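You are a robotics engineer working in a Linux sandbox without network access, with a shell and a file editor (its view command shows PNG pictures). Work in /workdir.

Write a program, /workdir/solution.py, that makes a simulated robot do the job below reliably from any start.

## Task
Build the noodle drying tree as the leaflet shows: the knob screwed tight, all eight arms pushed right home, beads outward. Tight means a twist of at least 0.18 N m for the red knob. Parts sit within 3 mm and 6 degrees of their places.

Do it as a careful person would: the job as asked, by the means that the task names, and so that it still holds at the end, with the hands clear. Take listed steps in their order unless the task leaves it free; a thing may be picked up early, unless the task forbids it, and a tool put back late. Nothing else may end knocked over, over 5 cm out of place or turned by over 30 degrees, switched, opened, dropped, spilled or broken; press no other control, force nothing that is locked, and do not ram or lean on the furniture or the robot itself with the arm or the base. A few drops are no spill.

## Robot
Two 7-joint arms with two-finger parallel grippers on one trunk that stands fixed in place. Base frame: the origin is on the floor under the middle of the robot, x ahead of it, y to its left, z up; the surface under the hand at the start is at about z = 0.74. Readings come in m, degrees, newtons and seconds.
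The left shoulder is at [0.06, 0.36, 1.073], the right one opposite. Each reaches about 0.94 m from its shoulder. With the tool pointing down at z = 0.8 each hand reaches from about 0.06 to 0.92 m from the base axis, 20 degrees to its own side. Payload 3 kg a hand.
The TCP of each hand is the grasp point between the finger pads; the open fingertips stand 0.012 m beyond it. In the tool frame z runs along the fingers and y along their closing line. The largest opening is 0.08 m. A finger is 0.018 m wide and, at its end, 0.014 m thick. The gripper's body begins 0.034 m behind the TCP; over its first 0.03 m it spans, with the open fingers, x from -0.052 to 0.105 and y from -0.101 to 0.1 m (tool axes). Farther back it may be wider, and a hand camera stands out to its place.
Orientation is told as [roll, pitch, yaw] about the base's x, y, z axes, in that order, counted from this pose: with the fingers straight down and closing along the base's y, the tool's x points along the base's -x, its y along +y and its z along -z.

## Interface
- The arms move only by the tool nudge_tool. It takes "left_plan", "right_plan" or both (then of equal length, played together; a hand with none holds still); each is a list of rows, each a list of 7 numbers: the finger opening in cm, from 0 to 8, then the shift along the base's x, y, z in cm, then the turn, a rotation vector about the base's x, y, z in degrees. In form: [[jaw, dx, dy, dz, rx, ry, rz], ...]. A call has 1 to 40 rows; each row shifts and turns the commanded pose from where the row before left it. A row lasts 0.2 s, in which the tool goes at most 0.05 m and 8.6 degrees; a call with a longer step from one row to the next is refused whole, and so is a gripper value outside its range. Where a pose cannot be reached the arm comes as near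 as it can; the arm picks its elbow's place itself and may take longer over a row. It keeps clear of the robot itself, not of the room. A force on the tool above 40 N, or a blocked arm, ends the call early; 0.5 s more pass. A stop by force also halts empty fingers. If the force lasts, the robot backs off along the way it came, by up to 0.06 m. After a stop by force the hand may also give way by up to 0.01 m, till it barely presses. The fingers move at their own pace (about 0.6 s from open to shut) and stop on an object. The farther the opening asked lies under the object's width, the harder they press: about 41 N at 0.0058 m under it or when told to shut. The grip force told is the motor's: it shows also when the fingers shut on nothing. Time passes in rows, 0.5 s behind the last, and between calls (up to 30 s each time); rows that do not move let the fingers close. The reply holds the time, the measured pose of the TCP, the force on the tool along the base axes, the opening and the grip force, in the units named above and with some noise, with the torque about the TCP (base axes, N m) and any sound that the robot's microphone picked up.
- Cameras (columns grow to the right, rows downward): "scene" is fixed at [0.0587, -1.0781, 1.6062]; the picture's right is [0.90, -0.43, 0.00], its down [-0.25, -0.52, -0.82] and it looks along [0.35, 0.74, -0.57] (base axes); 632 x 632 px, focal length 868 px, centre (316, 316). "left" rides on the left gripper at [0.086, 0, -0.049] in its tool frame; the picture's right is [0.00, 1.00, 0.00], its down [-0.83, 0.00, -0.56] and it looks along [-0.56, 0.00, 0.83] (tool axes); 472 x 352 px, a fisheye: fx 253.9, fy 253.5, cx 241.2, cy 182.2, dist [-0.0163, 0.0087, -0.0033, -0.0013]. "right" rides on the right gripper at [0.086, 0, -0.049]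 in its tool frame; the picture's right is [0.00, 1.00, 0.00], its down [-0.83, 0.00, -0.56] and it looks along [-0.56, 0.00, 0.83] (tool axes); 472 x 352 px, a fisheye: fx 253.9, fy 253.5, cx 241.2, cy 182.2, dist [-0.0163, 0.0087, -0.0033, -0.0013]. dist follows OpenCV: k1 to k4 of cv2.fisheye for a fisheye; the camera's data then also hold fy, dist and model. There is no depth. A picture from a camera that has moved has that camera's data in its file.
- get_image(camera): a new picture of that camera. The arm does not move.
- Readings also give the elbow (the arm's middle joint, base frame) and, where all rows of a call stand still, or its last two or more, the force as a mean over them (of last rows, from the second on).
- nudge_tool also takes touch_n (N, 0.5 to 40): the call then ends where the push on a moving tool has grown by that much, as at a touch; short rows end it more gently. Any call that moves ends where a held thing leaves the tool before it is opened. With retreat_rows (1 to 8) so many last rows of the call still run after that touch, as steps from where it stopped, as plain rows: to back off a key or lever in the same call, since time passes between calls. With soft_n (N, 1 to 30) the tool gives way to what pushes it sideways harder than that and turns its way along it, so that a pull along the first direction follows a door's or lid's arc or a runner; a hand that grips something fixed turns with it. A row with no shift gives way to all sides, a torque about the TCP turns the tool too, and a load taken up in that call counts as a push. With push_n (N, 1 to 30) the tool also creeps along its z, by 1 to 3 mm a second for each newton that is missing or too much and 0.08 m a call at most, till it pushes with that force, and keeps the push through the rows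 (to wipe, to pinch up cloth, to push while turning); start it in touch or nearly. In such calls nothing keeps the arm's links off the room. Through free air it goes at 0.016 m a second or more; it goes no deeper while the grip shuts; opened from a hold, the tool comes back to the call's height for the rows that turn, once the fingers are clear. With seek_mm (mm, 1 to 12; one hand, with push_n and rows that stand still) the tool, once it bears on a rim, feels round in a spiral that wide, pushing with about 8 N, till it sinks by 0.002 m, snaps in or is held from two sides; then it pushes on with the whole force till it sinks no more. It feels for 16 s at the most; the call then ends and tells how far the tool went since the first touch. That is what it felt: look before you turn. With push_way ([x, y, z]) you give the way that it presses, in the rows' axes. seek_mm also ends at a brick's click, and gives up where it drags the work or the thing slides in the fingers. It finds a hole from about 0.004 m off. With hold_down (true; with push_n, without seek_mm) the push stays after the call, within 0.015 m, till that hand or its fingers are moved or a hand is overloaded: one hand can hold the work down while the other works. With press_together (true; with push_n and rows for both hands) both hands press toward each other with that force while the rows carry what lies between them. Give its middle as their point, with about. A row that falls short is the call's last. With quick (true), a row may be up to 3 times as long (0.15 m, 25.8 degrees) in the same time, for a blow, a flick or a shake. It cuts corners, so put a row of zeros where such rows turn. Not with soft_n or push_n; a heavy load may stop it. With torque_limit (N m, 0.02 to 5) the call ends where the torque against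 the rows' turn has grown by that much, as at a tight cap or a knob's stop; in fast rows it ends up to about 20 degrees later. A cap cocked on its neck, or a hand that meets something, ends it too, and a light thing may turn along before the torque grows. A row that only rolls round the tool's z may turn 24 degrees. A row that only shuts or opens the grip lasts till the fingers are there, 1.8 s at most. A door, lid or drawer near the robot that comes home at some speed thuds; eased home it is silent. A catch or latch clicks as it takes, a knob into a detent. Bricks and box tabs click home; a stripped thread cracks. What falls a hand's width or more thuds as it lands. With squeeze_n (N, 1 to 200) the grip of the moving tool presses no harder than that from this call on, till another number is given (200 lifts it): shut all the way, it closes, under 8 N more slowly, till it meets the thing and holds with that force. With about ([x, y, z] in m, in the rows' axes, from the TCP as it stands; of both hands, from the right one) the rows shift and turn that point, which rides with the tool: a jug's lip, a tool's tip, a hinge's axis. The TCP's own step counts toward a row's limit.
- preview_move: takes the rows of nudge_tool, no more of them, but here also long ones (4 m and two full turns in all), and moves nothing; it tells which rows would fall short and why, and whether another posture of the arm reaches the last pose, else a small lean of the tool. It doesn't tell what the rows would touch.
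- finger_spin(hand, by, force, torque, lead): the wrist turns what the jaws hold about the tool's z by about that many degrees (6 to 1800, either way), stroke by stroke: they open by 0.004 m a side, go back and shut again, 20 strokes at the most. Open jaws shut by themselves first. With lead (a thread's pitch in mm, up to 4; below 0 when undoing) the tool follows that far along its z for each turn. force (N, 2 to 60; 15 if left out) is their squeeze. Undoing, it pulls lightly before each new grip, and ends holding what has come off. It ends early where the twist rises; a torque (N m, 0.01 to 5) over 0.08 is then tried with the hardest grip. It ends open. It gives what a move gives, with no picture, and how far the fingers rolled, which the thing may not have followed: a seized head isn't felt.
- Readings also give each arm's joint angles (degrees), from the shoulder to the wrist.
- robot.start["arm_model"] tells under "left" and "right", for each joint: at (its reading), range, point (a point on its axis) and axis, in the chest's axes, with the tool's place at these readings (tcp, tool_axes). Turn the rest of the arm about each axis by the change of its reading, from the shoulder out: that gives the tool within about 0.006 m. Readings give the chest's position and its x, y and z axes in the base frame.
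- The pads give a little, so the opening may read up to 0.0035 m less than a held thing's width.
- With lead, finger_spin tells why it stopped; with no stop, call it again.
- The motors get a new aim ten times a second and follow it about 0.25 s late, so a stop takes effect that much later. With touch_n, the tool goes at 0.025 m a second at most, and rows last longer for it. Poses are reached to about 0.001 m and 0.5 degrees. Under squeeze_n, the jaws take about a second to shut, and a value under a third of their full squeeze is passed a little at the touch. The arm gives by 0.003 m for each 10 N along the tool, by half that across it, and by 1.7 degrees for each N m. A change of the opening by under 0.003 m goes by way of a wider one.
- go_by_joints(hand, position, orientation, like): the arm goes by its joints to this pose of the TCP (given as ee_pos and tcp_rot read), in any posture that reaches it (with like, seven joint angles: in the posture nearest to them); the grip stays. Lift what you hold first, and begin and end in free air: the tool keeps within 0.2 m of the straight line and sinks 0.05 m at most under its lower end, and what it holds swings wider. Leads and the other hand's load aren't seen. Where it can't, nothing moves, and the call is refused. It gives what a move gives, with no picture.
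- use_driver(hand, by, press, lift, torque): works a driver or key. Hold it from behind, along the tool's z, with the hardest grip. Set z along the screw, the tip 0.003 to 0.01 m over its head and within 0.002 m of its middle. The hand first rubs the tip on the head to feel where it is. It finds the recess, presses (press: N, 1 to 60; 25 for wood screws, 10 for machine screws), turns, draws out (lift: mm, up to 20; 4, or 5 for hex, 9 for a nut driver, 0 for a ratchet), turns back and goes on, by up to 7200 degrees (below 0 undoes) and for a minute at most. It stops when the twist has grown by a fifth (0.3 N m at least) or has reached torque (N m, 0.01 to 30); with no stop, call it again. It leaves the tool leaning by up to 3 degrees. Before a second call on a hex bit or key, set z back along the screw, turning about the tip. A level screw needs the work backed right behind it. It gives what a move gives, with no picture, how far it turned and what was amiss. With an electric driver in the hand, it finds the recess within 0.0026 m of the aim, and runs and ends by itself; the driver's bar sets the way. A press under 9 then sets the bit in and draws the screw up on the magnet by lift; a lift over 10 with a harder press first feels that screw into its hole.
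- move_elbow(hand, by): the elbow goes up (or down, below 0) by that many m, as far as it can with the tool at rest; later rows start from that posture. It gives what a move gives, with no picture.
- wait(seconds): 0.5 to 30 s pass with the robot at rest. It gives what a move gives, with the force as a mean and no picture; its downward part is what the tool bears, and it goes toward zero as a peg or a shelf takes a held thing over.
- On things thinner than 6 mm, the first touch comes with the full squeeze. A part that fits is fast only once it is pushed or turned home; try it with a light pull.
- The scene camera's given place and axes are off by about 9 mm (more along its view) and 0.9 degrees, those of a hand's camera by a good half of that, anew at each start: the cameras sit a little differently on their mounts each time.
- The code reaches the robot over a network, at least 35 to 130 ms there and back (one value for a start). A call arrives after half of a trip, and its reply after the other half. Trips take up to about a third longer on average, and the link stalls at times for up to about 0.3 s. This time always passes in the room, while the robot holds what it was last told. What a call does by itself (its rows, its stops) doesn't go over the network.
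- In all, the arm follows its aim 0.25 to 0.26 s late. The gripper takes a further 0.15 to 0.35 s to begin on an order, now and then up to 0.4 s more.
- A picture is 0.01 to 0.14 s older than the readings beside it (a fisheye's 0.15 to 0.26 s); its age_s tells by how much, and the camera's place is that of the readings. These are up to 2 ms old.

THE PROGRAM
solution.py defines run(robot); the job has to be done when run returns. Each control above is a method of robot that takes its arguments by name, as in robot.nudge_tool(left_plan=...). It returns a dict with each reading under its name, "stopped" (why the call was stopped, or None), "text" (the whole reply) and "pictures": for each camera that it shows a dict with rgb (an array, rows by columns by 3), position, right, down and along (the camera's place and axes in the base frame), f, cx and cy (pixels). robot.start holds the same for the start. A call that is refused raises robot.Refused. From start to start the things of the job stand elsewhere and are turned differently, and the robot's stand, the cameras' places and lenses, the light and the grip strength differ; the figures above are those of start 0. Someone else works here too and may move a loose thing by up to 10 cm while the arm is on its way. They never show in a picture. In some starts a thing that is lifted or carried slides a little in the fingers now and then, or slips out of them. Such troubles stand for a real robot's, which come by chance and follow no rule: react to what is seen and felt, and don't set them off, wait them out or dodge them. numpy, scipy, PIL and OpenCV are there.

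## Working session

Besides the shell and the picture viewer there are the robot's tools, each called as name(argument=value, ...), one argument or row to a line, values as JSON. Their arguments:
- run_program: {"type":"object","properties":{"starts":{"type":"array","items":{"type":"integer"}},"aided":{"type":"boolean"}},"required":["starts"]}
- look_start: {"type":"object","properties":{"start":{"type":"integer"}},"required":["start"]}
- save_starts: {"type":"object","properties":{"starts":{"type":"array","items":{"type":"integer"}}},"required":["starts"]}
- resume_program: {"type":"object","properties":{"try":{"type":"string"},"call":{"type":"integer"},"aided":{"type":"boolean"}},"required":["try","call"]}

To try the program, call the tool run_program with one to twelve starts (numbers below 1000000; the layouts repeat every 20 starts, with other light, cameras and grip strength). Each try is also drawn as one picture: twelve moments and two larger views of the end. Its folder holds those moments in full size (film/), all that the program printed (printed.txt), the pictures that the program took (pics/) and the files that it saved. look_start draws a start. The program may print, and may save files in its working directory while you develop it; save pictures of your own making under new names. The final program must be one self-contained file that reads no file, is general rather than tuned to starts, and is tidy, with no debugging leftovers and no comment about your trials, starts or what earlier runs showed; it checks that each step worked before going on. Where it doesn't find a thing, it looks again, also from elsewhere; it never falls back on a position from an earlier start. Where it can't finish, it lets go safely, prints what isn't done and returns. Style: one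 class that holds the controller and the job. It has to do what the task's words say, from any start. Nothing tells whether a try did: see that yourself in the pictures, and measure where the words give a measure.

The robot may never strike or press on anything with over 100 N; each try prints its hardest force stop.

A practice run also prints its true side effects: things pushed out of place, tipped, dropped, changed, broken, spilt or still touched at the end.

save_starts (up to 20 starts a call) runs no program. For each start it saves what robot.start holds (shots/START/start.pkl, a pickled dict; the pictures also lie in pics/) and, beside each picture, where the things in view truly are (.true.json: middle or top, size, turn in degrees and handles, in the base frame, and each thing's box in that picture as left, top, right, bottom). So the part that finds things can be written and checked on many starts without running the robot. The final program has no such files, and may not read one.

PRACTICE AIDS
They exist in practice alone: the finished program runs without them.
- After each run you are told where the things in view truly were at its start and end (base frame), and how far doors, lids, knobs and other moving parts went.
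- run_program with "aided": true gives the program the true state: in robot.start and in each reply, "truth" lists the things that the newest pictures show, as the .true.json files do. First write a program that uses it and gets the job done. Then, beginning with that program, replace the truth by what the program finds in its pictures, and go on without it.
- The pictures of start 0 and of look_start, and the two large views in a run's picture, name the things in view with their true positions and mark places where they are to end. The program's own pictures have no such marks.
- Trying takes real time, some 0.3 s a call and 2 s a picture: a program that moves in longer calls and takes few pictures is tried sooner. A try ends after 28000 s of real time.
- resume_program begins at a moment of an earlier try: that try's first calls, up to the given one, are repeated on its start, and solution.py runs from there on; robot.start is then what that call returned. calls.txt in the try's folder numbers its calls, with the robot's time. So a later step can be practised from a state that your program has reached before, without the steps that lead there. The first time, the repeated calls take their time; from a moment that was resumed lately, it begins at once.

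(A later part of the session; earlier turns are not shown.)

```bash
cd /workdir; cat src/a_geom.py
```

```text
"""Builds the noodle drying tree: post into the foot, hub, knob, then the eight arms.

Lengths are in metres and angles in degrees. A pose is a 4 x 4 matrix. Every part has its own
frame with z along its axis and the origin at the end that goes in first.
"""
import functools
import itertools
from collections import Counter
from types import SimpleNamespace

import cv2
import numpy as np
from scipy import ndimage
from scipy.optimize import linear_sum_assignment
from scipy.spatial.transform import Rotation

HANDS = ("left", "right")
OTHER = {"left": "right", "right": "left"}
UP = np.array([0.0, 0.0, 1.0])
inv = np.linalg.inv
norm = np.linalg.norm


# ---------------------------------------------------------------- poses

def unit(v):
    return v / np.maximum(norm(v, axis=-1, keepdims=True), 1e-12)


def move(*offset):
    pose = np.eye(4)
    pose[:3, 3] = np.ravel(offset)
    return pose


def turn(*vector):
    pose = np.eye(4)
    pose[:3, :3] = Rotation.from_rotvec(np.ravel(vector), degrees=True).as_matrix()
    return pose


def yawed(angle):
    return turn(0, 0, angle)


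def rotvec(poses):
    return Rotation.from_matrix(poses[..., :3, :3]).as_rotvec(degrees=True)


def apply(pose, points):
    return np.asarray(points) @ np.swapaxes(pose[..., :3, :3], -1, -2) + (
        pose[..., None, :3, 3] if pose.ndim > 2 else pose[:3, 3])


def heading(vector):
    return np.degrees(np.arctan2(vector[1], vector[0]))


def wrap(angle, period=360):
    return (angle + period / 2) % period - period / 2


def twist_between(start, end):
    """The part of the turn from start to end that goes about the vertical."""
    quat = Rotation.from_matrix(end[:3, :3] @ start[:3, :3].T).as_quat()
    return wrap(2 * np.degrees(np.arctan2(quat[2], quat[3])))


def rows_to(start, end, step, way_round=0):
    """Poses on the straight way to end and one more at rest; way_round adds whole turns about the vertical."""
    twist = twist_between(start, end)
    tilt = rotvec(yawed(-twist) @ end @ inv(start))
    twist += 360 * way_round
    offset = end[:3, 3] - start[:3, 3]
    count = int(np.ceil(max(norm(offset) / step, np.hypot(twist, norm(tilt)) / 7.5, 1e-3)))
    shares = np.minimum(np.arange(1, count + 2) / count, 1)[:, None]
    turns = Rotation.from_rotvec(shares * UP * twist, degrees=True) * Rotation.from_rotvec(shares * tilt, degrees=True)
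    poses = np.tile(np.eye(4), (count + 1, 1, 1))
    poses[:, :3, :3] = turns.as_matrix() @ start[:3, :3]
    poses[:, :3, 3] = start[:3, 3] + shares * offset
    return poses


def evened(poses):
    """The rows after the first pose, with overlong ones split and no more than one at rest in a row."""
    rows, resting = [], True
    for start, end in zip(poses, poses[1:]):
        still = np.allclose(start, end, atol=1e-6)
        if norm((end - start)[:3, 3]) > 0.048:
            rows.extend(rows_to(start, end, 0.045)[:-1])
        elif not (still and resting):
            rows.append(end)
        resting = still
    return np.array(rows or poses[-1:])


DOWN = turn(0, 180, 0)
LYING = turn(0, 90, 0)


# ---------------------------------------------------------------- the robot's arms and hands

EASY_POSTURE = np.array([0.0, 15, 0, 120, 0, 50, 0])
CAMERA_MOUNT = move(0.086, 0, -0.049) @ turn(0, -34.17, 0) @ yawed(90)
PALM_BOXES = np.array([
    [[-0.030, -0.103, -0.105], [0.030, 0.103, -0.034]],
    [[-0.052, -0.040, -0.085], [0.000, 0.040, -0.043]],
    [[0.000, -0.022, -0.095], [0.112, 0.022, -0.049]],
    [[-0.045, -0.045, -0.200], [0.045, 0.045, -0.100]],
])


def finger_boxes(opening):
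    half = opening / 2
    one = np.array([[[-0.009, half, -0.020], [0.009, half + 0.014, 0.012]],
                    [[-0.011, half, -0.036], [0.011, half + 0.026, -0.020]]])
    return np.concatenate([one, np.sort(one * [1, -1, 1], axis=1)])


def arm_from_model(model, chest):
    tool = move(model["tcp"])
    tool[:3, :3] = Rotation.from_matrix(np.array(model["tool_axes"]).T).as_matrix()
    axes = unit(np.array(model["axis"]) @ chest[:3, :3].T)
    low, high = np.array(model["range"]).T
    return SimpleNamespace(at=np.array(model["at"]), low=low, high=high, axes=axes,
                           points=apply(chest, model["point"]), tool=chest @ tool,
                           cross=np.cross(np.eye(3), axes[:, None]))


def forward(arm, joints):
    """Tool poses and the joints' points and axes for a batch of joint angles."""
    angles = np.radians(joints - arm.at)[..., None, None]
    turns = np.eye(3) + np.sin(angles) * arm.cross + (1 - np.cos(angles)) * (arm.cross @ arm.cross)
    steps = np.tile(np.eye(4), (len(joints), 7, 1, 1))
    steps[..., :3, :3] = turns
    steps[..., :3, 3] = arm.points - np.einsum("njab,jb->nja", turns, arm.points)
    for j in range(1, 7):
        steps[:, j] = steps[:, j - 1] @ steps[:, j]
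    points = np.einsum("njab,jb->nja", steps[..., :3, :3], arm.points) + steps[..., :3, 3]
    return steps[:, 6] @ arm.tool, points, np.einsum("njab,jb->nja", steps[..., :3, :3], arm.axes)


def inverse(arm, goals, joints, rounds, relax=0.0, free_roll=False):
    """Damped least squares from the given joints; returns the joints and what is still missing."""
    low, high = arm.low.copy(), arm.high.copy()
    if free_roll:
        low[6], high[6] = -np.inf, np.inf
    for round_no in range(rounds + 1):
        tools, points, axes = forward(arm, joints)
        change = goals[:, :3, :3] @ np.swapaxes(tools[:, :3, :3], 1, 2)
        error = np.c_[goals[:, :3, 3] - tools[:, :3, 3], 0.2 * np.radians(rotvec(change))]
        miss = norm(error, axis=1)
        if round_no == rounds:
            break
        error *= np.minimum(1, 0.1 / np.maximum(miss, 1e-9))[:, None]
        jacobian = np.concatenate([np.cross(axes, tools[:, None, :3, 3] - points), 0.2 * axes], 2)
        pull = np.radians(EASY_POSTURE - joints) * [0.3, 0, 1, 0, 0.3, 0, 0] * relax * (round_no < rounds - 4)
        error -= np.einsum("nja,nj->na", jacobian, pull)
        gram = np.swapaxes(jacobian, 1, 2) @ jacobian + 2e-4 * np.eye(6)
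        step = pull + (jacobian @ np.linalg.solve(gram, error[..., None]))[..., 0]
        joints = np.clip(joints + np.degrees(np.clip(step, -0.5, 0.5)), low, high)
    if free_roll:
        middle = (arm.low[6] + arm.high[6]) / 2
        joints[:, 6] = middle + wrap(joints[:, 6] - middle)
    return joints, miss


def posture_for(arm, goals):
    """The relaxed, elbow-up joint angles for each goal, and by how much they miss it."""
    offset = goals[:, :3, 3] - arm.points[0]
    bearing = np.degrees(np.arctan2(offset[:, 1], offset[:, 0]))
    seed = np.tile(EASY_POSTURE, (len(goals), 1))
    zero = forward(arm, EASY_POSTURE[None])[0][0, :3, 3] - arm.points[0]
    seed[:, 0] = wrap(bearing - heading(zero)) * arm.axes[0, 2]
    tools, _, axes = forward(arm, seed)
    change = Rotation.from_matrix(goals[:, :3, :3] @ np.swapaxes(tools[:, :3, :3], 1, 2)).as_quat()
    seed[:, 6] = 2 * np.degrees(np.arctan2((change[:, :3] * axes[:, 6]).sum(1), change[:, 3]))
    return inverse(arm, goals, seed, 22, relax=0.4, free_roll=True)


def strain(arm, joints, miss):
    """Cost of postures: out of reach, near a joint's end, nearly stretched, or with the wrist about to flip."""
    room = np.minimum(joints - arm.low, arm.high - joints)
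    tight = np.maximum(0, 1 - room / [20, 15, 20, 8, 20, 15, 20])
    stretched = np.maximum(0, (70 - joints[:, 3]) / 28)
    flipping = np.clip((35 - joints[:, 5]) / 25, 0, 2)
    return 6 * (tight ** 2).sum(1) + 3 * stretched ** 3 + 4 * flipping ** 2 + 4000 * np.maximum(0, miss - 0.0015)


def link_balls(arm, joints):
    """Balls (centres, radii) that cover the wrist and the forearm, which bulges to one side."""
    tools, points, axes = forward(arm, joints)
    wrist, side = points[:, 5], -axes[:, 5]
    back = axes[:, 4] * np.sign(((points[:, 3] - wrist) * axes[:, 4]).sum(1))[:, None]
    centres = [tools[:, :3, 3] - length * tools[:, :3, 2] for length in (0.21, 0.245)]
    centres += [wrist + length * back + out * side
                for length, out in ((0, 0), (0, 0.075), (0.07, 0.07), (0.14, 0.045), (0.22, 0.01), (0.3, 0))]
    return np.stack(centres, 1), np.array([0.055, 0.055, 0.06, 0.06, 0.06, 0.06, 0.065, 0.065])


def parking_of(arm, table):
    """Where an idle hand waits: its pose, the arm's posture there, and generous balls round the arm."""
    shoulder = arm.points[0]
    pose = move(shoulder[0] + 0.3, shoulder[1] + 0.14 * np.sign(shoulder[1]), table + 0.4) @ DOWN
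    joints = posture_for(arm, pose[None])[0]
    centres, radii = link_balls(arm, joints)
    palm = apply(pose, [[0, -0.06, -0.05], [0, 0.06, -0.05], [0.07, 0, -0.07], [0, 0, -0.13]])
    upper_arm = np.linspace(shoulder, forward(arm, joints)[1][0, 3], 5)
    return SimpleNamespace(pose=pose, joints=joints[0], balls=np.r_[
        np.c_[centres[0], radii + 0.025], np.c_[palm, np.full(4, 0.085)], np.c_[upper_arm, np.full(5, 0.11)]])


def box_gaps(tools, boxes, balls):
    """Distance from each ball to the nearest of the boxes, for each tool pose."""
    local = ((balls[:, :3] - tools[:, None, :3, 3]) @ tools[:, :3, :3]).astype(np.float32)
    nearest = np.full(local.shape[:2], np.inf, np.float32)
    for low, high in boxes.astype(np.float32):
        outside = np.maximum(np.abs(local - (low + high) / 2) - (high - low) / 2, 0)
        nearest = np.minimum(nearest, np.einsum("nmk,nmk->nm", outside, outside))
    return np.sqrt(nearest) - balls[:, 3]


def ball_gaps(centres, radii, balls):
    """Distance from each ball to the nearest of a moving set of balls, for each place of the set."""
    squares = ((centres ** 2).sum(2)[..., None] + (balls[:, :3] ** 2).sum(1) - 2 * centres @ balls[:, :3].T)
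    return (np.sqrt(np.maximum(squares, 0)) - radii[:, None]).min(1) - balls[:, 3]


def lowest(tools, boxes):
    middle, half = boxes.mean(1), (boxes[:, 1] - boxes[:, 0]) / 2
    return (tools[:, 2, 3, None] + tools[:, 2, :3] @ middle.T - np.abs(tools[:, 2, :3]) @ half.T).min(1)


def squeeze(gap, wanted):
    """Cost of a gap that is smaller than wanted; steep once the things would touch."""
    short = np.maximum(0, 1 - gap / wanted)
    return 4 * short ** 2 + np.where(gap <= 0, 30 - 2000 * gap, 0)
```

```bash
cd /workdir; cat src/b_vision.py
```

```text
# ---------------------------------------------------------------- the parts

SOCKET_FLOOR, SOCKET_TOP = 0.025, 0.055
POST_SHOULDER, POST_TENON, POST_LENGTH = 0.185, 0.222, 0.231
HUB_RADIUS, HUB_HEIGHT, HOLE_HEIGHT, HOLE_BOTTOM = 0.038, 0.038, 0.013, 0.014
BEAD_PLACE, REST_HEIGHT, THREAD_TRAVEL = 0.130, 0.0227, 0.006

EDGE_COLOURS = {
    "green": (-0.3, 1, -0.7), "wood": (1, 0, -1), "red": (1, -1, 0), "dark": (-0.33, -0.34, -0.33),
    "light": (0.33, 0.34, 0.33), "brown": (-0.2, -0.4, -0.4),
}


def solid(profile_mm, sides, colour, cut_off=False):
    """A turned or square body, given as (height, radius) pairs, with its convex edges."""
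    z, r = np.array(profile_mm, float).T / 1000
    angle = (np.arange(sides) + 0.5) * 2 * np.pi / sides
    corner = r * (np.sqrt(2) if sides == 4 else 1)
    corners = np.stack([np.outer(corner, np.cos(angle)), np.outer(corner, np.sin(angle)),
                        np.outer(z, np.ones(sides))], -1)
    facing, dz, dr = angle + np.pi / sides, np.diff(z), np.diff(r)
    faces = unit(np.stack([np.outer(dz, np.cos(facing)), np.outer(dz, np.sin(facing)),
                           np.outer(-dr, np.ones(sides))], -1))
    cap = np.tile(UP, (1, sides, 1))
    bands = np.concatenate([-cap, faces, cap])
    ring, rising = np.diff(np.arctan2(np.r_[-1, -dr, 1], np.r_[0, dz, 0])) > 1e-6, dz > 1e-4
    ring[-1] &= not cut_off
    pairs = [(corners[ring], corners[:-1][rising]), (np.roll(corners, -1, 1)[ring], corners[1:][rising]),
             (bands[:-1][ring], faces[rising]), (bands[1:][ring], np.roll(faces, 1, 1)[rising])]
    edges = [np.concatenate([half.reshape(-1, 3) for half in pair]) for pair in pairs]
    return SimpleNamespace(z=z, r=r, square=sides == 4, colour=colour, edges=edges)


def mouth(pose, radius_mm, square):
    """The rim of a dark hole that opens along the pose's z."""
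    if square:
        outward = np.repeat([[1.0, 0, 0], [0, 1, 0], [-1, 0, 0], [0, -1, 0]], 9, 0)
        points = outward + np.tile(np.linspace(-0.8, 0.8, 9), 4)[:, None] * np.cross(UP, outward)
    else:
        angle = np.arange(16) * np.pi / 8
        points = outward = np.c_[np.cos(angle), np.sin(angle), 0 * angle]
    return SimpleNamespace(colour="dark", edges=None, facing=pose[:3, 2],
                           points=apply(pose, points * radius_mm / 1000), outward=outward @ pose[:3, :3].T)


def hole_pose(number):
    """Where an arm sits in the hub's frame when it is right home."""
    return yawed(45 * number) @ move(HOLE_BOTTOM, 0, HOLE_HEIGHT) @ LYING


SHAPES = {
    "foot": [solid([(0, 85), (22.4, 85), (22.9, 84.5)], 96, "light"),
             solid([(19, 21), (55, 21)], 4, "brown"), mouth(move(0, 0, SOCKET_TOP), 12.5, True)],
    "post": [solid([(0, 10.2), (1.8, 12), (185, 12), (185.01, 7), (219, 7), (222, 4)], 4, "wood")],
    "hub": [solid([(0, 38), (25.3, 38), (25.31, 16.8), (38, 16.8)], 64, "green"),
            mouth(move(0, 0, HUB_HEIGHT), 7.3, True)]
           + [mouth(hole_pose(k) @ move(0, 0, 0.0236), 6.8, False) for k in range(8)],
    "knob": [solid([(0, 12), (10, 12), (10.01, 12.6), (12.3, 16), (25.6, 16), (31, 11.8), (34, 5)], 48, "red")],
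    "arm": [solid([(0, 3.5), (1.5, 5), (123, 5)], 48, "wood"),
            solid([(130 - 8.6 * np.cos(a), 8.7 * np.sin(a)) for a in np.radians(np.arange(15, 180, 15))], 24, "red")],
}

# What shows well of the parts in the hand, and once they are built in.
HELD_SHAPES = dict(SHAPES, knob=[
    solid([(0.2, 11.8), (10, 11.8), (10.01, 12.6), (12.3, 15.8), (16, 15.8)], 48, "red", cut_off=True)])
FITTED_SHAPES = {
    "post": [solid([(30, 12), (185, 12), (185.01, 7), (219, 7), (222, 4)], 4, "wood")],
    "hub": SHAPES["hub"][:1],
    "knob": SHAPES["knob"],
    "arm": [solid([(26, 5), (123, 5)], 48, "wood"), SHAPES["arm"][1]],
}
SEATS = {"post": np.eye(4), "hub": move(0, 0, POST_SHOULDER), "knob": move(0, 0, POST_SHOULDER + HUB_HEIGHT)}


def balls_along(first, last, radius, pitch=0.008):
    z = np.linspace(first, last, int(np.ceil((last - first) / pitch)) + 1)
    return np.c_[0 * z, 0 * z, z, radius + 0 * z]


def balls_round(z, ring, radius, count):
    angle = np.arange(count) * 2 * np.pi / count
    return np.c_[ring * np.cos(angle), ring * np.sin(angle), z + 0 * angle, radius + 0 * angle]


BULK = {
    "foot": np.r_[balls_round(0.009, 0.072, 0.016, 24), balls_round(0.009, 0.045, 0.016, 14),
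                  balls_round(0.044, 0.016, 0.015, 8)],
    "post": np.r_[balls_along(0.012, 0.173, 0.016, 0.014), balls_along(0.19, 0.222, 0.01)],
    "hub": np.r_[balls_round(0.013, 0.025, 0.014, 16), balls_round(0.03, 0.008, 0.01, 6)],
    "knob": balls_along(0.01, 0.018, 0.017),
    "arm": np.r_[balls_along(0.004, 0.12, 0.0055), balls_along(BEAD_PLACE, BEAD_PLACE, 0.009)],
}


def bulk(kind, pose):
    return np.c_[apply(pose, BULK[kind][:, :3]), BULK[kind][:, 3]]


def rings(*radii):
    angle = np.arange(12) * np.pi / 6
    return np.concatenate([radius * np.c_[np.cos(angle + radius), np.sin(angle + radius)] for radius in radii])


def lines(first, last, *sides):
    return np.array([(u, v) for u in np.linspace(first, last, 8) for v in sides], float)


# How each part looks from above: its resting pose, the number of headings to try, the place on its
# axis that is searched for, and spots round that place (in mm) that must or must not have a tint.
PATTERNS = {
    "foot": (np.eye(4), 1, 0, [
        ("white", True, rings(50, 65, 76)), ("table", True, rings(95, 102)), ("white", False, rings(4, 12))]),
    "hub": (np.eye(4), 1, 0, [
        ("green", True, rings(14, 24, 33)), ("green", False, rings(45, 52)), ("white", False, rings(46, 53))]),
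    "knob": (np.eye(4), 1, 0, [
        ("red", True, rings(5, 12)), ("red", True, rings(13)), ("red", False, rings(22, 28)),
        ("white", False, rings(23, 29)), ("wood", False, rings(20, 26))]),
    "post": (move(0, 0, 0.012) @ LYING, 120, 0.1, [
        ("wood", True, rings(4, 9)), ("wood", True, lines(-96, -40, -8, 8)), ("wood", True, lines(20, 80, -8, 8)),
        ("wood", True, lines(60, 116, -3, 3)), ("wood", False, lines(92, 120, -12, 12)),
        ("wood", False, lines(-98, 80, -21, 21)), ("wood", False, lines(-120, -105, -6, 6))]),
    "arm": (move(0, 0, REST_HEIGHT) @ LYING, 180, BEAD_PLACE, [
        ("red", True, rings(2, 4.5)), ("wood", True, lines(-126, -70, -2, 2)), ("wood", True, lines(-65, -13, -2, 2)),
        ("red", False, rings(15)), ("wood", False, lines(-125, -15, -12, 12))]),
}


# ---------------------------------------------------------------- pictures

TABLE_COLOUR = np.array([60.0, 79.0, 98.0])


def nudged(values):
    """A small pose change from three shifts in mm and three turns in degrees."""
    return move(np.asarray(values[:3]) / 1000) @ turn(values[3:6])


def project(lens, points):
    """Pixels of points that are given in the fisheye camera's own axes."""
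    across = norm(points[..., :2], axis=-1) + 1e-12
    angle = np.minimum(np.arctan2(across, points[..., 2]), 1.5)
    bent = angle * np.polyval(np.r_[lens.dist[::-1], 1], angle ** 2)
    return points[..., :2] * (bent / across)[..., None] * lens.focal + lens.centre


def sample(image, pixels):
    flat = pixels.reshape(-1, pixels.shape[-2], 2).astype(np.float32)
    values = cv2.remap(image, flat[..., 0], flat[..., 1], cv2.INTER_LINEAR)
    return values.reshape(pixels.shape[:-1] + image.shape[2:])


def clear_pixels(lens, size, mount, opening):
    """Marks the pixels that show the room rather than the hand or the lens's dark corners."""
    mask = np.zeros(size, np.uint8)
    cv2.circle(mask, tuple(int(c) for c in lens.centre), int(1.05 * lens.focal[0]), 1, -1)
    mask[:3], mask[-3:], mask[:, :3], mask[:, -3:] = 0, 0, 0, 0
    grid = np.array(list(itertools.product(np.linspace(0, 1, 3), repeat=3)))
    knuckle = np.array([[-0.011, opening / 2 + 0.01, -0.036], [0.011, opening / 2 + 0.035, -0.026]])
    boxes = [*finger_boxes(opening), PALM_BOXES[0], knuckle, np.sort(knuckle * [1, -1, 1], axis=0)]
    for low, high in boxes:
        corners = project(lens, apply(inv(mount), low - 0.001 + grid * (high - low + 0.002)))
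        if high[1] - low[1] < 0.1:
            cv2.fillConvexPoly(mask, cv2.convexHull(np.round(corners).astype(np.int32)), 0)
    return mask.astype(np.float32)


def masked(view, camera, balls):
    """The view without the pixels that the balls cover."""
    clear, local = view.clear.copy(), apply(inv(camera), balls[:, :3])
    radii = 1.15 * view.lens.focal[0] * balls[:, 3] / norm(local, axis=1)
    for pixel, radius in zip(project(view.lens, local), radii):
        cv2.circle(clear, (round(pixel[0]), round(pixel[1])), round(radius) + 2, 0, -1)
    return SimpleNamespace(**{**vars(view), "clear": clear})


def tints(rgb):
    """How much each pixel of a white-balanced picture looks like each material, from 0 to 1."""
    def above(value, limit, soft):
        return np.clip((value - limit) / soft + 0.5, 0, 1)

    red, green, blue = np.moveaxis(np.log(rgb + 8), -1, 0)
    warm, cool, bright = red - green, blue - green, green - np.log(TABLE_COLOUR[1] + 8)
    return {
        "table": above(-warm, 0.12, 0.06) * above(cool, 0.07, 0.06),
        "white": above(bright, 0.25, 0.15) * above(0.13, abs(warm), 0.06) * above(0.14, abs(cool), 0.06),
        "green": above(-warm, 0.14, 0.08) * above(-cool, 0.03, 0.08),
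        "red": above(warm, 0.45, 0.15) * above(cool, -0.14, 0.08) * above(red, np.log(65), 0.3),
        "wood": above(warm, 0.05, 0.06) * above(0.42, warm, 0.1) * above(-cool, 0.1, 0.06) * above(bright, -0.4, 0.3),
    }


def seen_from_above(views, cameras, xs, ys, height):
    """Maps of the tints on a level plane, blended from the views in which each spot shows."""
    plane = np.stack([*np.meshgrid(xs, ys), np.full((len(ys), len(xs)), height)], -1)
    total, maps = 1e-6, {}
    for view, camera in zip(views, cameras):
        local = apply(inv(camera), plane)
        pixels = project(view.lens, local)
        weight = (sample(view.well_clear, pixels) > 0.99) * (0.4 / norm(local, axis=-1)) ** 8
        total = total + weight
        for name, image in view.tints.items():
            maps[name] = maps.get(name, 0) + weight * sample(image, pixels)
    return {name: (values / total).astype(np.float32) for name, values in maps.items()}


def match_pattern(kind, maps, xs, ys, table):
    """All places in the maps that look like the part, best first, as (score, pose) pairs."""
    resting, headings, middle, pattern = PATTERNS[kind]
    pitch, border = 1000 * (xs[1] - xs[0]), 60
    width = len(xs) + 2 * border
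    flat = {name: np.pad(maps[name], border).ravel() for name, _, _ in pattern}

    def rate(cells, terms, angle):
        score = 1
        for name, wanted, spots in terms:
            steps = np.round(spots @ yawed(angle)[:2, :2].T / pitch).astype(int) @ [1, width]
            share = flat[name][cells[:, None] + steps].mean(1)
            score = score * (share if wanted else 1 - share)
        return score

    cells = np.flatnonzero(np.pad(maps["on table"], border))
    rough = rate(cells, pattern[:1], 0)
    cells = cells[np.argsort(-rough)[:min(30000 // min(headings, 15), (rough > 0.4).sum())]]
    scores = np.array([rate(cells, pattern, k * 360 / headings) for k in range(headings)])
    best, places = scores.max(0), np.c_[xs[cells % width - border], ys[cells // width - border]]
    found = []
    while len(best) and best.max() > 0.22:
        k = best.argmax()
        place = move(*places[k], table) @ yawed(scores[:, k].argmax() * 360 / headings)
        found.append((float(best[k]), place @ resting @ move(0, 0, -middle)))
        best[norm(places - places[k], axis=1) < (0.016 if kind == "arm" else 0.06)] = 0
    return found


def table_area(table_tint):
    """The filled outline of the largest patch of the table's colour."""
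    labels, _ = ndimage.label(ndimage.binary_opening(table_tint > 0.5, iterations=2))
    area = np.zeros(labels.shape, np.uint8)
    if labels.any():
        rows, columns = np.nonzero(labels == np.bincount(labels[labels > 0]).argmax())
        cv2.fillConvexPoly(area, cv2.convexHull(np.c_[columns, rows].astype(np.int32)), 1)
    return area > 0


def standing_things(views, cameras, table):
    """Balls over everything that stands on the table: what no view can see past to the table."""
    xs, ys, heights = np.arange(0.1, 1.3, 0.02), np.arange(-0.9, 0.9, 0.02), np.arange(0.01, 0.29, 0.025)
    grid = np.stack(np.meshgrid(xs, ys, table + heights, indexing="ij"), -1).transpose(2, 1, 0, 3)
    free = np.zeros(grid.shape[:3], bool)
    for view, camera in zip(views, cameras):
        free |= sample(view.tints["table"] * view.well_clear, project(view.lens, apply(inv(camera), grid))) > 0.5
    ceiling = 0.06 + 2.2 * 0.02 * ndimage.distance_transform_edt(~free[0])
    filled = np.logical_and.accumulate(~free, 0) & (heights[:, None, None] < ceiling)
    filled &= ndimage.binary_erosion(table_area(free[0] * 1.0))
    shell = filled & ~ndimage.binary_erosion(filled, border_value=1)
    return np.c_[grid[shell], np.full(shell.sum(), 0.015)]


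def contour(piece, eye):
    """Points on a piece's outline as seen from eye, with the outward direction across the line of sight at each."""
    if piece.edges is None:
        shown = slice(None if unit(eye - piece.points.mean(0)) @ piece.facing > 0.4 else 0)
        outward = unit(np.cross(np.cross(piece.facing, piece.outward), eye - piece.points))
        return piece.points[shown], outward[shown]
    first, last, one, other = piece.edges
    a, b = ((eye - first) * one).sum(1), ((eye - first) * other).sum(1)
    rim = a * b < 0
    first, last = first[rim], last[rim]
    outward = unit(abs(b[rim, None]) * one[rim] + abs(a[rim, None]) * other[rim])
    counts = np.maximum(1, np.round(norm(last - first, axis=1) / 0.0015)).astype(int)
    edge = np.repeat(np.arange(len(counts)), counts)
    share = (np.arange(counts.sum()) - np.repeat(np.cumsum(counts) - counts, counts) + 0.5) / counts[edge]
    return first[edge] + share[:, None] * (last - first)[edge], outward[edge]


def outline(shape, pose, view):
    """The visible outline of a shape whose pose is given in the camera's axes."""
    eye = inv(pose)[:3, 3]
    rows = []
    for number, piece in enumerate(shape):
        points, outward = contour(piece, eye)
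        steps = np.arange(0.005 if piece.edges is None else -0.1, 0.1, 0.002)
        sight = (points + 0.0006 * outward)[:, None] + unit(eye - points)[:, None] * steps[:, None]
        shown = np.ones(len(points), bool)
        for other in shape:
            if other.edges is not None:
                radius = abs(sight[..., :2]).max(-1) if other.square else norm(sight[..., :2], axis=-1)
                inside = radius < np.interp(sight[..., 2], other.z, other.r, left=-1, right=-1)
                shown &= ~(inside & ((steps > 0) | (other.colour == piece.colour))).any(1)
        rows.append((points[shown], outward[shown], np.full(shown.sum(), number)))
    points, outward, pieces = (np.concatenate(column) for column in zip(*rows))
    pixels = project(view.lens, apply(pose, points))
    along = project(view.lens, apply(pose, points + 1e-4 * unit(np.cross(outward, eye - points)))) - pixels
    normals = unit(along[:, ::-1] * [1, -1])
    shown = sample(view.clear, pixels[None])[0] > 0.99 if len(points) else np.zeros(0, bool)
    return points[shown], pixels[shown], normals[shown], pieces[shown]


def edge_offsets(view, pixels, normals, colours, reach):
    """How far along each normal the strongest fitting edge lies, and whether there is one."""
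    steps = np.arange(-reach - 2, reach + 2.01, 0.5)
    line = pixels[:, None] + normals[:, None] * steps[:, None]
    side = normals[:, None, ::-1] * [-1, 1]
    profile = sum((sample(view.rgb, line + k * side) * colours[:, None]).sum(-1) for k in (-1, 0, 1)) / 3
    fall = -2 * ndimage.gaussian_filter1d(profile, 1.5, axis=1, order=1)
    peak = fall[:, 3:-3].argmax(1) + 3
    before, top, after = (fall[np.arange(len(peak)), peak + k] for k in (-1, 0, 1))
    offsets = steps[peak] + 0.25 * (before - after) / np.minimum(before - 2 * top + after, -1e-6)
    return offsets, (top > 2.5) & (top >= before) & (top >= after)


def fit_outline(shape, views, place, spread, reaches):
    """Moves a shape until its outline lies on the pictures' edges.

    place(values, view) gives the shape's pose in that view's camera; the values start at zero and
    are expected within spread. Returns them with the share of the outline that found its edge.
    """
    spread = np.array(spread, float)
    values = np.zeros(len(spread))
    colours = np.array([EDGE_COLOURS[piece.colour] for piece in shape])
    for reach in reaches:
        slopes, offsets, found, pieces = [], [], [], []
        for view in views:
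            points, pixels, normals, piece = outline(shape, place(values, view), view)
            if len(points):
                offset, good = edge_offsets(view, pixels, normals, colours[piece], reach)
                moved = [project(view.lens, apply(place(values + 0.01 * step, view), points))
                         for step in np.diag(spread)]
                slopes.append(((np.array(moved) - pixels) * normals).sum(2).T / 0.01)
                offsets.append(offset), found.append(good), pieces.append(piece)
        if sum(map(len, offsets)) < 20:
            return SimpleNamespace(values=values, support=0.0, shares=np.zeros(len(shape)), scatter=np.inf)
        slopes, offsets, found, pieces = map(np.concatenate, (slopes, offsets, found, pieces))
        step = np.zeros(len(spread))
        for scale in np.geomspace(reach, max(0.4, reach / 6), 12):
            weights = 0.5 * found / (1 + ((offsets - slopes @ step) / scale) ** 2) ** 2
            step = np.linalg.solve(slopes.T @ (slopes * weights[:, None]) + np.eye(len(spread)),
                                   slopes.T @ (weights * offsets) - values / spread)
        values = values + step * spread
    misses = np.where(found, abs(offsets - slopes @ step), np.inf)
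    shares = np.array([np.mean(misses[pieces == k] < 1) if (pieces == k).sum() > 7 else np.nan
                       for k in range(len(shape))])
    return SimpleNamespace(values=values, support=np.mean(misses < 1), shares=shares, scatter=np.median(misses))


def bore_offset(view, hub, hole):
    """How many degrees round the hub a hole's black bore lies from its expected place, times a weight; and the weight."""
    angles, heights = np.meshgrid(np.arange(-17, 17.1, 0.5), HOLE_HEIGHT + np.arange(-0.005, 0.0061, 0.001))
    radius, pose = HUB_RADIUS - 0.0012, hub @ yawed(45 * hole)
    wall = np.stack([radius * np.cos(np.radians(angles)), radius * np.sin(np.radians(angles)), heights], -1)
    eye = unit(inv(pose)[:3, 3] - [HUB_RADIUS, 0, HOLE_HEIGHT])
    pixels = project(view.lens, apply(pose, wall))
    if eye[0] < max(0.12, 1.3 * abs(eye[1])) or sample(view.clear, pixels).min() < 0.99:
        return np.zeros(2)
    shade = sample(view.rgb[..., 1], pixels)
    dark = np.maximum(0, 0.5 - shade / np.percentile(shade, 75))
    return np.array([(dark * angles).mean(), dark.mean()])
```

```bash
cd /workdir; sed -n 1,290p src/c_class.py
```

```text
# ---------------------------------------------------------------- ways to hold the parts

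OPENING = {"post": 0.05, "hub": 0.06, "knob": 0.056, "arm": 0.022}
HELD_WIDTH = {"post": 0.0236, "hub": 0.033, "knob": 0.031, "arm": 0.009}
FINGER_ROOM = {"post": 0.012, "hub": 0.0085, "knob": 0.018, "arm": 0.013}
ARM_ROLLS = np.array([0, 12, -12, 25, -25, 40, -40, 55, -55, 70, -70])
PADS = move(0, 0, 0.004)
ENTRY = {"post": SOCKET_TOP - SOCKET_FLOOR, "hub": POST_LENGTH - POST_SHOULDER, "knob": THREAD_TRAVEL + 0.002,
         "arm": HUB_RADIUS - HOLE_BOTTOM}
# How far a part is expected to sit off its grip: mm along and degrees about the tool's axes.
PLAY = {"post": (2, 0.5, 2, 0.3, 3, 0.3), "hub": (0.5, 0.3, 2, 0.2, 1, 5), "knob": (0.1, 0.1, 3, 0.1, 0.1, 0.1),
        "arm": (3, 0.5, 4, 0.5, 0.5, 0.5)}
# How to aim a part, in turn, until it goes on: mm along its x and y, degrees about its y and z. An arm's x points
# down; it is aimed a little high and tip down, since the tree leans away under the push and its hole rises.
SIDESTEPS = [(2, 0, 0, 0), (-2, 0, 0, 0), (0, 2, 0, 0), (0, -2, 0, 0)]
SQUARE_AIMS = [(0, 0, 0, 0), (0, 0, 0, 3), (0, 0, 0, -3), *SIDESTEPS, (0, 0, 0, 6), (0, 0, 0, -6)]
AIMS = {"post": SQUARE_AIMS, "hub": SQUARE_AIMS, "knob": [(0, 0, 0, 0), *SIDESTEPS],
        "arm": [(-0.8, 0, -0.7, 0), (-3.5, 0, -2.5, 0), (2.5, 0, -0.7, 0), (-0.8, 4, -0.7, 0), (-0.8, -4, -0.7, 0)]}
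STANDOFF = 0.014
SHALLOW = 0.007
PROUD = 0.0013
TIGHT = 0.26
BLOCKED = 28
FELL_SHORT = "fell short"
PATIENCE = 24


def side_grip(station, pitch, roll=0, flipped=False):
    """The tool's pose in the frame of a lying post or arm; the camera faces the part's first end unless flipped."""
    return (move(0, 0, station) @ yawed(roll) @ inv(LYING) @ turn(0, pitch, 0) @ yawed(180 * flipped)
            @ DOWN @ inv(PADS))


def top_grip(height, yaw, lean):
    return move(0, 0, height) @ yawed(yaw) @ turn(0, lean, 0) @ DOWN @ inv(PADS)


# Each entry is (dislike, grip).
GRIPS = {
    "post": [(abs(pitch - 22) / 15 + abs(station - 0.11) * 20 + 3 * flipped, side_grip(station, pitch, 0, flipped))
             for station in (0.11, 0.14) for pitch in (22, 12, 0, -12) for flipped in (False, True)],
    "hub": [(abs(lean) / 8, top_grip(0.036, yaw, lean)) for yaw in range(0, 360, 15) for lean in (0, 10, -10, 20, -20)],
    "knob": [(abs(lean) / 4, top_grip(0.019, yaw, lean)) for yaw in range(0, 360, 15)
             for lean in (0, 12, -12, 24, -24, 55, -55, 70, -70, 90, -90)],
    "arm": [(dislike, side_grip(station, pitch, 0, flipped)) for dislike, station, pitch, flipped in (
        (0, 0.08, 20, False), (0.3, 0.08, 30, False), (0.8, 0.08, 42, False), (0.4, 0.07, 13, False),
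        (4, 0.08, 12, True), (4, 0.08, 0, True), (4, 0.088, -14, True), (4.5, 0.09, -24, True))],
}


class TreeBuilder:
    """Drives the robot through the job. A RuntimeError marks a step that has to be tried again."""

    def __init__(self, robot):
        self.robot = robot
        self.state = dict(robot.start)
        chest = move(self.state["chest position"])
        chest[:3, :3] = np.array(self.state["chest axes"]).T
        self.arms = {hand: arm_from_model(self.state["arm_model"][hand], chest) for hand in HANDS}
        self.aim = {hand: self.tool(hand) for hand in HANDS}
        self.opening = {hand: min(0.08, self.state[hand + "_grip_width"]) for hand in HANDS}
        self.mount = {hand: CAMERA_MOUNT for hand in HANDS}
        self.balance = {hand: np.ones(3, np.float32) for hand in HANDS}
        self.load = {hand: None for hand in HANDS}
        self.table = 0.74
        self.parking = {hand: parking_of(self.arms[hand], self.table) for hand in HANDS}
        self.scenery = np.empty((0, 4))
        self.loose = {kind: [] for kind in OPENING}
        self.foot = None
        self.post = None
        self.fitted = []
        self.tight = False
        self.filled = set()
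        self.proud = {}
        self.calibrated = False
        self.doubtful = False
        self.tried = Counter()

    # ------------------------------------------------------------ readings and plain moves

    def note(self, reply):
        self.state.update(reply)
        return reply

    def tool(self, hand):
        pose = move(self.state[hand + "_ee_pos"])
        pose[:3, :3] = Rotation.from_euler("xyz", self.state[hand + "_tcp_rot"], degrees=True).as_matrix()
        return pose @ DOWN

    def joints(self, hand):
        return np.array(self.state[hand + "_joint angles"], float)

    def plan_of(self, hand, poses):
        """The poses as the rows that the robot takes."""
        poses = np.array([self.aim[hand], *poses])
        turns = rotvec(poses[1:, :3, :3] @ np.swapaxes(poses[:-1, :3, :3], 1, 2))
        rows = np.c_[np.full(len(turns), 100 * self.opening[hand]), 100 * np.diff(poses[:, :3, 3], axis=0), turns]
        return {hand + "_plan": rows.tolist()}

    def play(self, hand, poses, **options):
        """Sends the tool through the poses, one a row; returns why it stopped early, if it did."""
        for first in range(0, len(poses), 40):
            part = poses[first:first + 40]
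            reply = self.note(self.robot.nudge_tool(**self.plan_of(hand, part), **options))
            stopped, tool = reply["stopped"], self.tool(hand)
            astray = norm((tool - part[-1])[:3, 3]) > 0.008 and "soft_n" not in options
            if not stopped and (astray or "out of reach" in reply["text"]):
                stopped = FELL_SHORT
            self.aim[hand] = tool if stopped or "soft_n" in options else part[-1]
            self.check_load(hand)
            if stopped:
                return stopped
        return None

    def line(self, hand, goal, step=0.02, **options):
        return self.play(hand, rows_to(self.aim[hand], goal, step), **options)

    def shift(self, hand, offset, step=0.015, **options):
        return self.line(hand, move(offset) @ self.aim[hand], step, **options)

    def settle(self, hand, goal):
        """Goes to a pose close by and takes out what error the readings still show."""
        if self.line(hand, goal, 0.005, touch_n=6):
            return
        for _ in range(3):
            tool = self.tool(hand)
            offset, twist = goal[:3, 3] - tool[:3, 3], rotvec(goal @ inv(tool))
            if norm(offset) > 0.012 or norm(twist) > 3:
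                raise RuntimeError("the arm does not get to where it is sent")
            if norm(offset) < 0.0009 and norm(twist) < 0.5:
                break
            self.aim[hand] = move(-0.7 * offset) @ goal @ turn(-0.7 * twist @ goal[:3, :3])
            self.line(hand, goal)

    def set_opening(self, hand, opening):
        self.opening[hand] = opening
        self.play(hand, [self.aim[hand]] * 4)

    def check_load(self, hand):
        load = self.load[hand]
        if load and self.state[hand + "_grip_width"] < 0.4 * HELD_WIDTH[load.kind]:
            self.load[hand], self.loose[load.kind] = None, []
            raise RuntimeError(f"the {load.kind} slipped out of the fingers")

    # ------------------------------------------------------------ choosing poses and routes

    def hub(self):
        return self.post @ SEATS["hub"]

    def tree_balls(self, holes):
        balls = [np.empty((0, 4))] if self.foot is None else [bulk("foot", self.foot)]
        balls += [bulk(kind, self.post @ SEATS[kind]) for kind in self.fitted]
        return np.concatenate(balls + [bulk("arm", self.hub() @ hole_pose(k)) for k in holes])

    def obstacles(self, holes=None, without=()):
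        """Balls round all that the hand must keep clear of, leaving out the given kinds of loose part."""
        balls = [self.scenery, self.tree_balls(self.filled if holes is None else holes)]
        balls += [bulk(kind, pose) for kind, poses in self.loose.items() if kind not in without for pose in poses]
        for arm in self.arms.values():
            balls.append(np.c_[arm.points[0] - np.outer([0, 0.1, 0.2, 0.3], UP), [0.135, 0.085, 0.085, 0.1]])
        return np.concatenate(balls)

    def crowding(self, tools, links, opening, balls, load=None):
        """Cost of hand, wrist and load coming near the balls."""
        spots = np.concatenate([tools[:, :3, 3], links[0].reshape(-1, 3)])
        outside = np.maximum(spots.min(0) - balls[:, :3], balls[:, :3] - spots.max(0))
        balls = balls[outside.max(1) < 0.155 + balls[:, 3]]
        if not len(balls):
            return np.zeros(len(tools))
        cost = (squeeze(box_gaps(tools, PALM_BOXES, balls).min(1), 0.016)
                + squeeze(box_gaps(tools, finger_boxes(opening), balls).min(1), 0.006)
                + squeeze(ball_gaps(*links, balls).min(1), 0.035))
        if load:
            held = bulk(load.kind, load.pose)
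            cost += squeeze(ball_gaps(apply(tools, held[:, :3]), held[:, 3], balls).min(1), 0.008)
        return cost

    def effort(self, hand, tools, opening, balls, solved=None, load=None):
        """Cost of each tool pose for reach, joint limits and clearance, and the wrist's balls there."""
        arm = self.arms[hand]
        joints, miss = solved or posture_for(arm, tools)
        centres, radii = link_balls(arm, joints)
        headroom = np.minimum(lowest(tools, PALM_BOXES), (centres[..., 2] - radii).min(1)) - self.table
        tips = lowest(tools, finger_boxes(opening)) + SHALLOW - self.table
        cost = strain(arm, joints, miss) + squeeze(headroom, 0.035) + squeeze(tips, 0.002)
        hopeful = cost < 100
        if hopeful.any():
            balls = np.r_[balls, self.parking[OTHER[hand]].balls]
            cost[hopeful] += self.crowding(tools[hopeful], (centres[hopeful], radii), opening, balls, load)
        return cost, (centres, radii)

    def worst_effort(self, hand, tools, offsets, opening, balls):
        """The largest cost of each tool pose when it is also shifted by each of the offsets."""
        stacked = np.concatenate([move(offset) @ tools for offset in offsets])
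        return self.effort(hand, stacked, opening, balls)[0].reshape(len(offsets), -1).max(0)

    def route_costs(self, hand, routes):
        """Follows each route as the arm will, and rates its worst rows."""
        length = max(map(len, routes))
        poses = np.array([np.concatenate([route, route[[-1] * (length - len(route))]]) for route in routes])
        joints, track = np.tile(self.joints(hand), (len(routes), 1)), []
        for row in range(length):
            joints, miss = inverse(self.arms[hand], poses[:, row], joints, 2)
            track.append(np.c_[joints, miss])
        real = np.arange(length) < np.array([len(route) for route in routes])[:, None]
        tools, track, load = poses[real], np.stack(track, 1)[real], self.load[hand]
        opening = HELD_WIDTH[load.kind] if load else self.opening[hand]
        cost = self.effort(hand, tools, opening, self.obstacles(), (track[:, :7], track[:, 7]), load)[0]
        bottom = lowest(tools, finger_boxes(opening))
        if load:
            held = bulk(load.kind, load.pose)
            bottom = np.minimum(bottom, (apply(tools, held[:, :3])[..., 2] - held[:, 3]).min(1))
        costs = np.zeros(real.shape)
        costs[real] = cost + squeeze(bottom - self.table - 0.02, 0.02)
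        from_start = norm(poses[..., :3, 3] - self.aim[hand][:3, 3], axis=-1)
        unavoidable = costs[:, 0].min() * np.clip(1.5 - from_start / 0.06, 0, 1)
        costs = np.maximum(0, costs - unavoidable)
        return costs.max(1), 0.5 * costs.max(1) + 0.15 * costs.sum(1) + 0.015 * real.sum(1)

    def routes(self, hand, goal, effort):
        """Rows that lead to the goal: straight, by way of a greater height, or also sloping and round about."""
        start, shoulder = self.aim[hand], self.arms[hand].points[0]

        def exits(pose, height):
            ways = [UP]
            if effort > 1:
                ways += [UP + 0.6 * unit((shoulder - pose[:3, 3]) * [1, 1, 0])]
                ways += [-pose[:3, 2]] * int(0.35 < -pose[2, 2] < 0.99)
            rise = max(0, height - pose[2, 3])
            return [move(way * rise / way[2]) @ pose for way in (ways if rise > 0.01 else ways[:1])]

        found = []
        for height in self.table + np.array([0.13, 0.21, 0.29, 0.35, 0.42] if effort else [0.0]):
            for first, last, way_round in itertools.product(exits(start, height), exits(goal, height), (0, 1, -1)):
                if abs(twist_between(first, last) + 360 * way_round) > 320:
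                    continue
                across = rows_to(first, last, 0.04, way_round)
                bows = [np.zeros(3)] + [shoulder + [0.42, 0, 0] - across[len(across) // 2, :3, 3]] * (effort > 2)
                for bow in bows:
                    bowed = across.copy()
                    bowed[:-1, :2, 3] += 0.5 * np.outer(np.sin(np.linspace(0, np.pi, len(across))[1:]), bow[:2])
                    found.append(evened([start, *rows_to(start, first, 0.03), *bowed, *rows_to(last, goal, 0.03)]))
        return found

    def find_route(self, hand, goal):
        """The best route to the goal that is free and that the robot says it can follow, or None."""
        options = []
        for effort, good_enough in enumerate((0.5, 2, 8, BLOCKED)):
            routes = self.routes(hand, goal, effort)
            options = sorted([*options, *zip(*self.route_costs(hand, routes), routes)], key=lambda option: option[1])
            for _ in range(3):
                if not options or options[0][0] > good_enough:
                    break
                route = options.pop(0)[2]
                thinned = route[::-1][::len(route) // 40 + 1][::-1]
                if hand + " hand would fall short" not in self.robot.preview_move(**self.plan_of(hand, thinned)):
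                    return [*route, goal]
        return None

    def travel(self, hand, goal, making_room=True):
        """Takes the hand to the goal through free air, setting out afresh if the arm gets wound up."""
        if making_room:
            self.park(OTHER[hand])
        for afresh in (False, True):
            if afresh or self.wound_up(hand):
                self.unwind(hand)
            self.raise_elbow(hand)
            route = self.find_route(hand, goal)
            stopped = self.play(hand, route) if route else FELL_SHORT
            if not stopped and (afresh or not self.wound_up(hand)):
                return self.raise_elbow(hand)
            if stopped not in (None, FELL_SHORT):
                raise RuntimeError(f"the {hand} arm was held up on its way: {stopped}")
        raise RuntimeError(f"no free way for the {hand} arm")

    def wound_up(self, hand):
        return abs(self.joints(hand)[2]) > 75

    def blocked(self, hand, tool, opening, without=()):
        """Whether the arm, going on from its present posture, cannot take this pose close by or meets something."""
        solved = inverse(self.arms[hand], tool[None], self.joints(hand)[None], 6)
        return self.effort(hand, tool[None], opening, self.obstacles(without=without), solved)[0][0] > BLOCKED

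    def raise_elbow(self, hand):
        """Brings an elbow that has drifted sideways back up."""
        arm = self.arms[hand]
        relaxed = posture_for(arm, self.aim[hand][None])[0]
        wanted, present = forward(arm, np.array([relaxed[0], self.joints(hand)]))[1][:, 3, 2]
```

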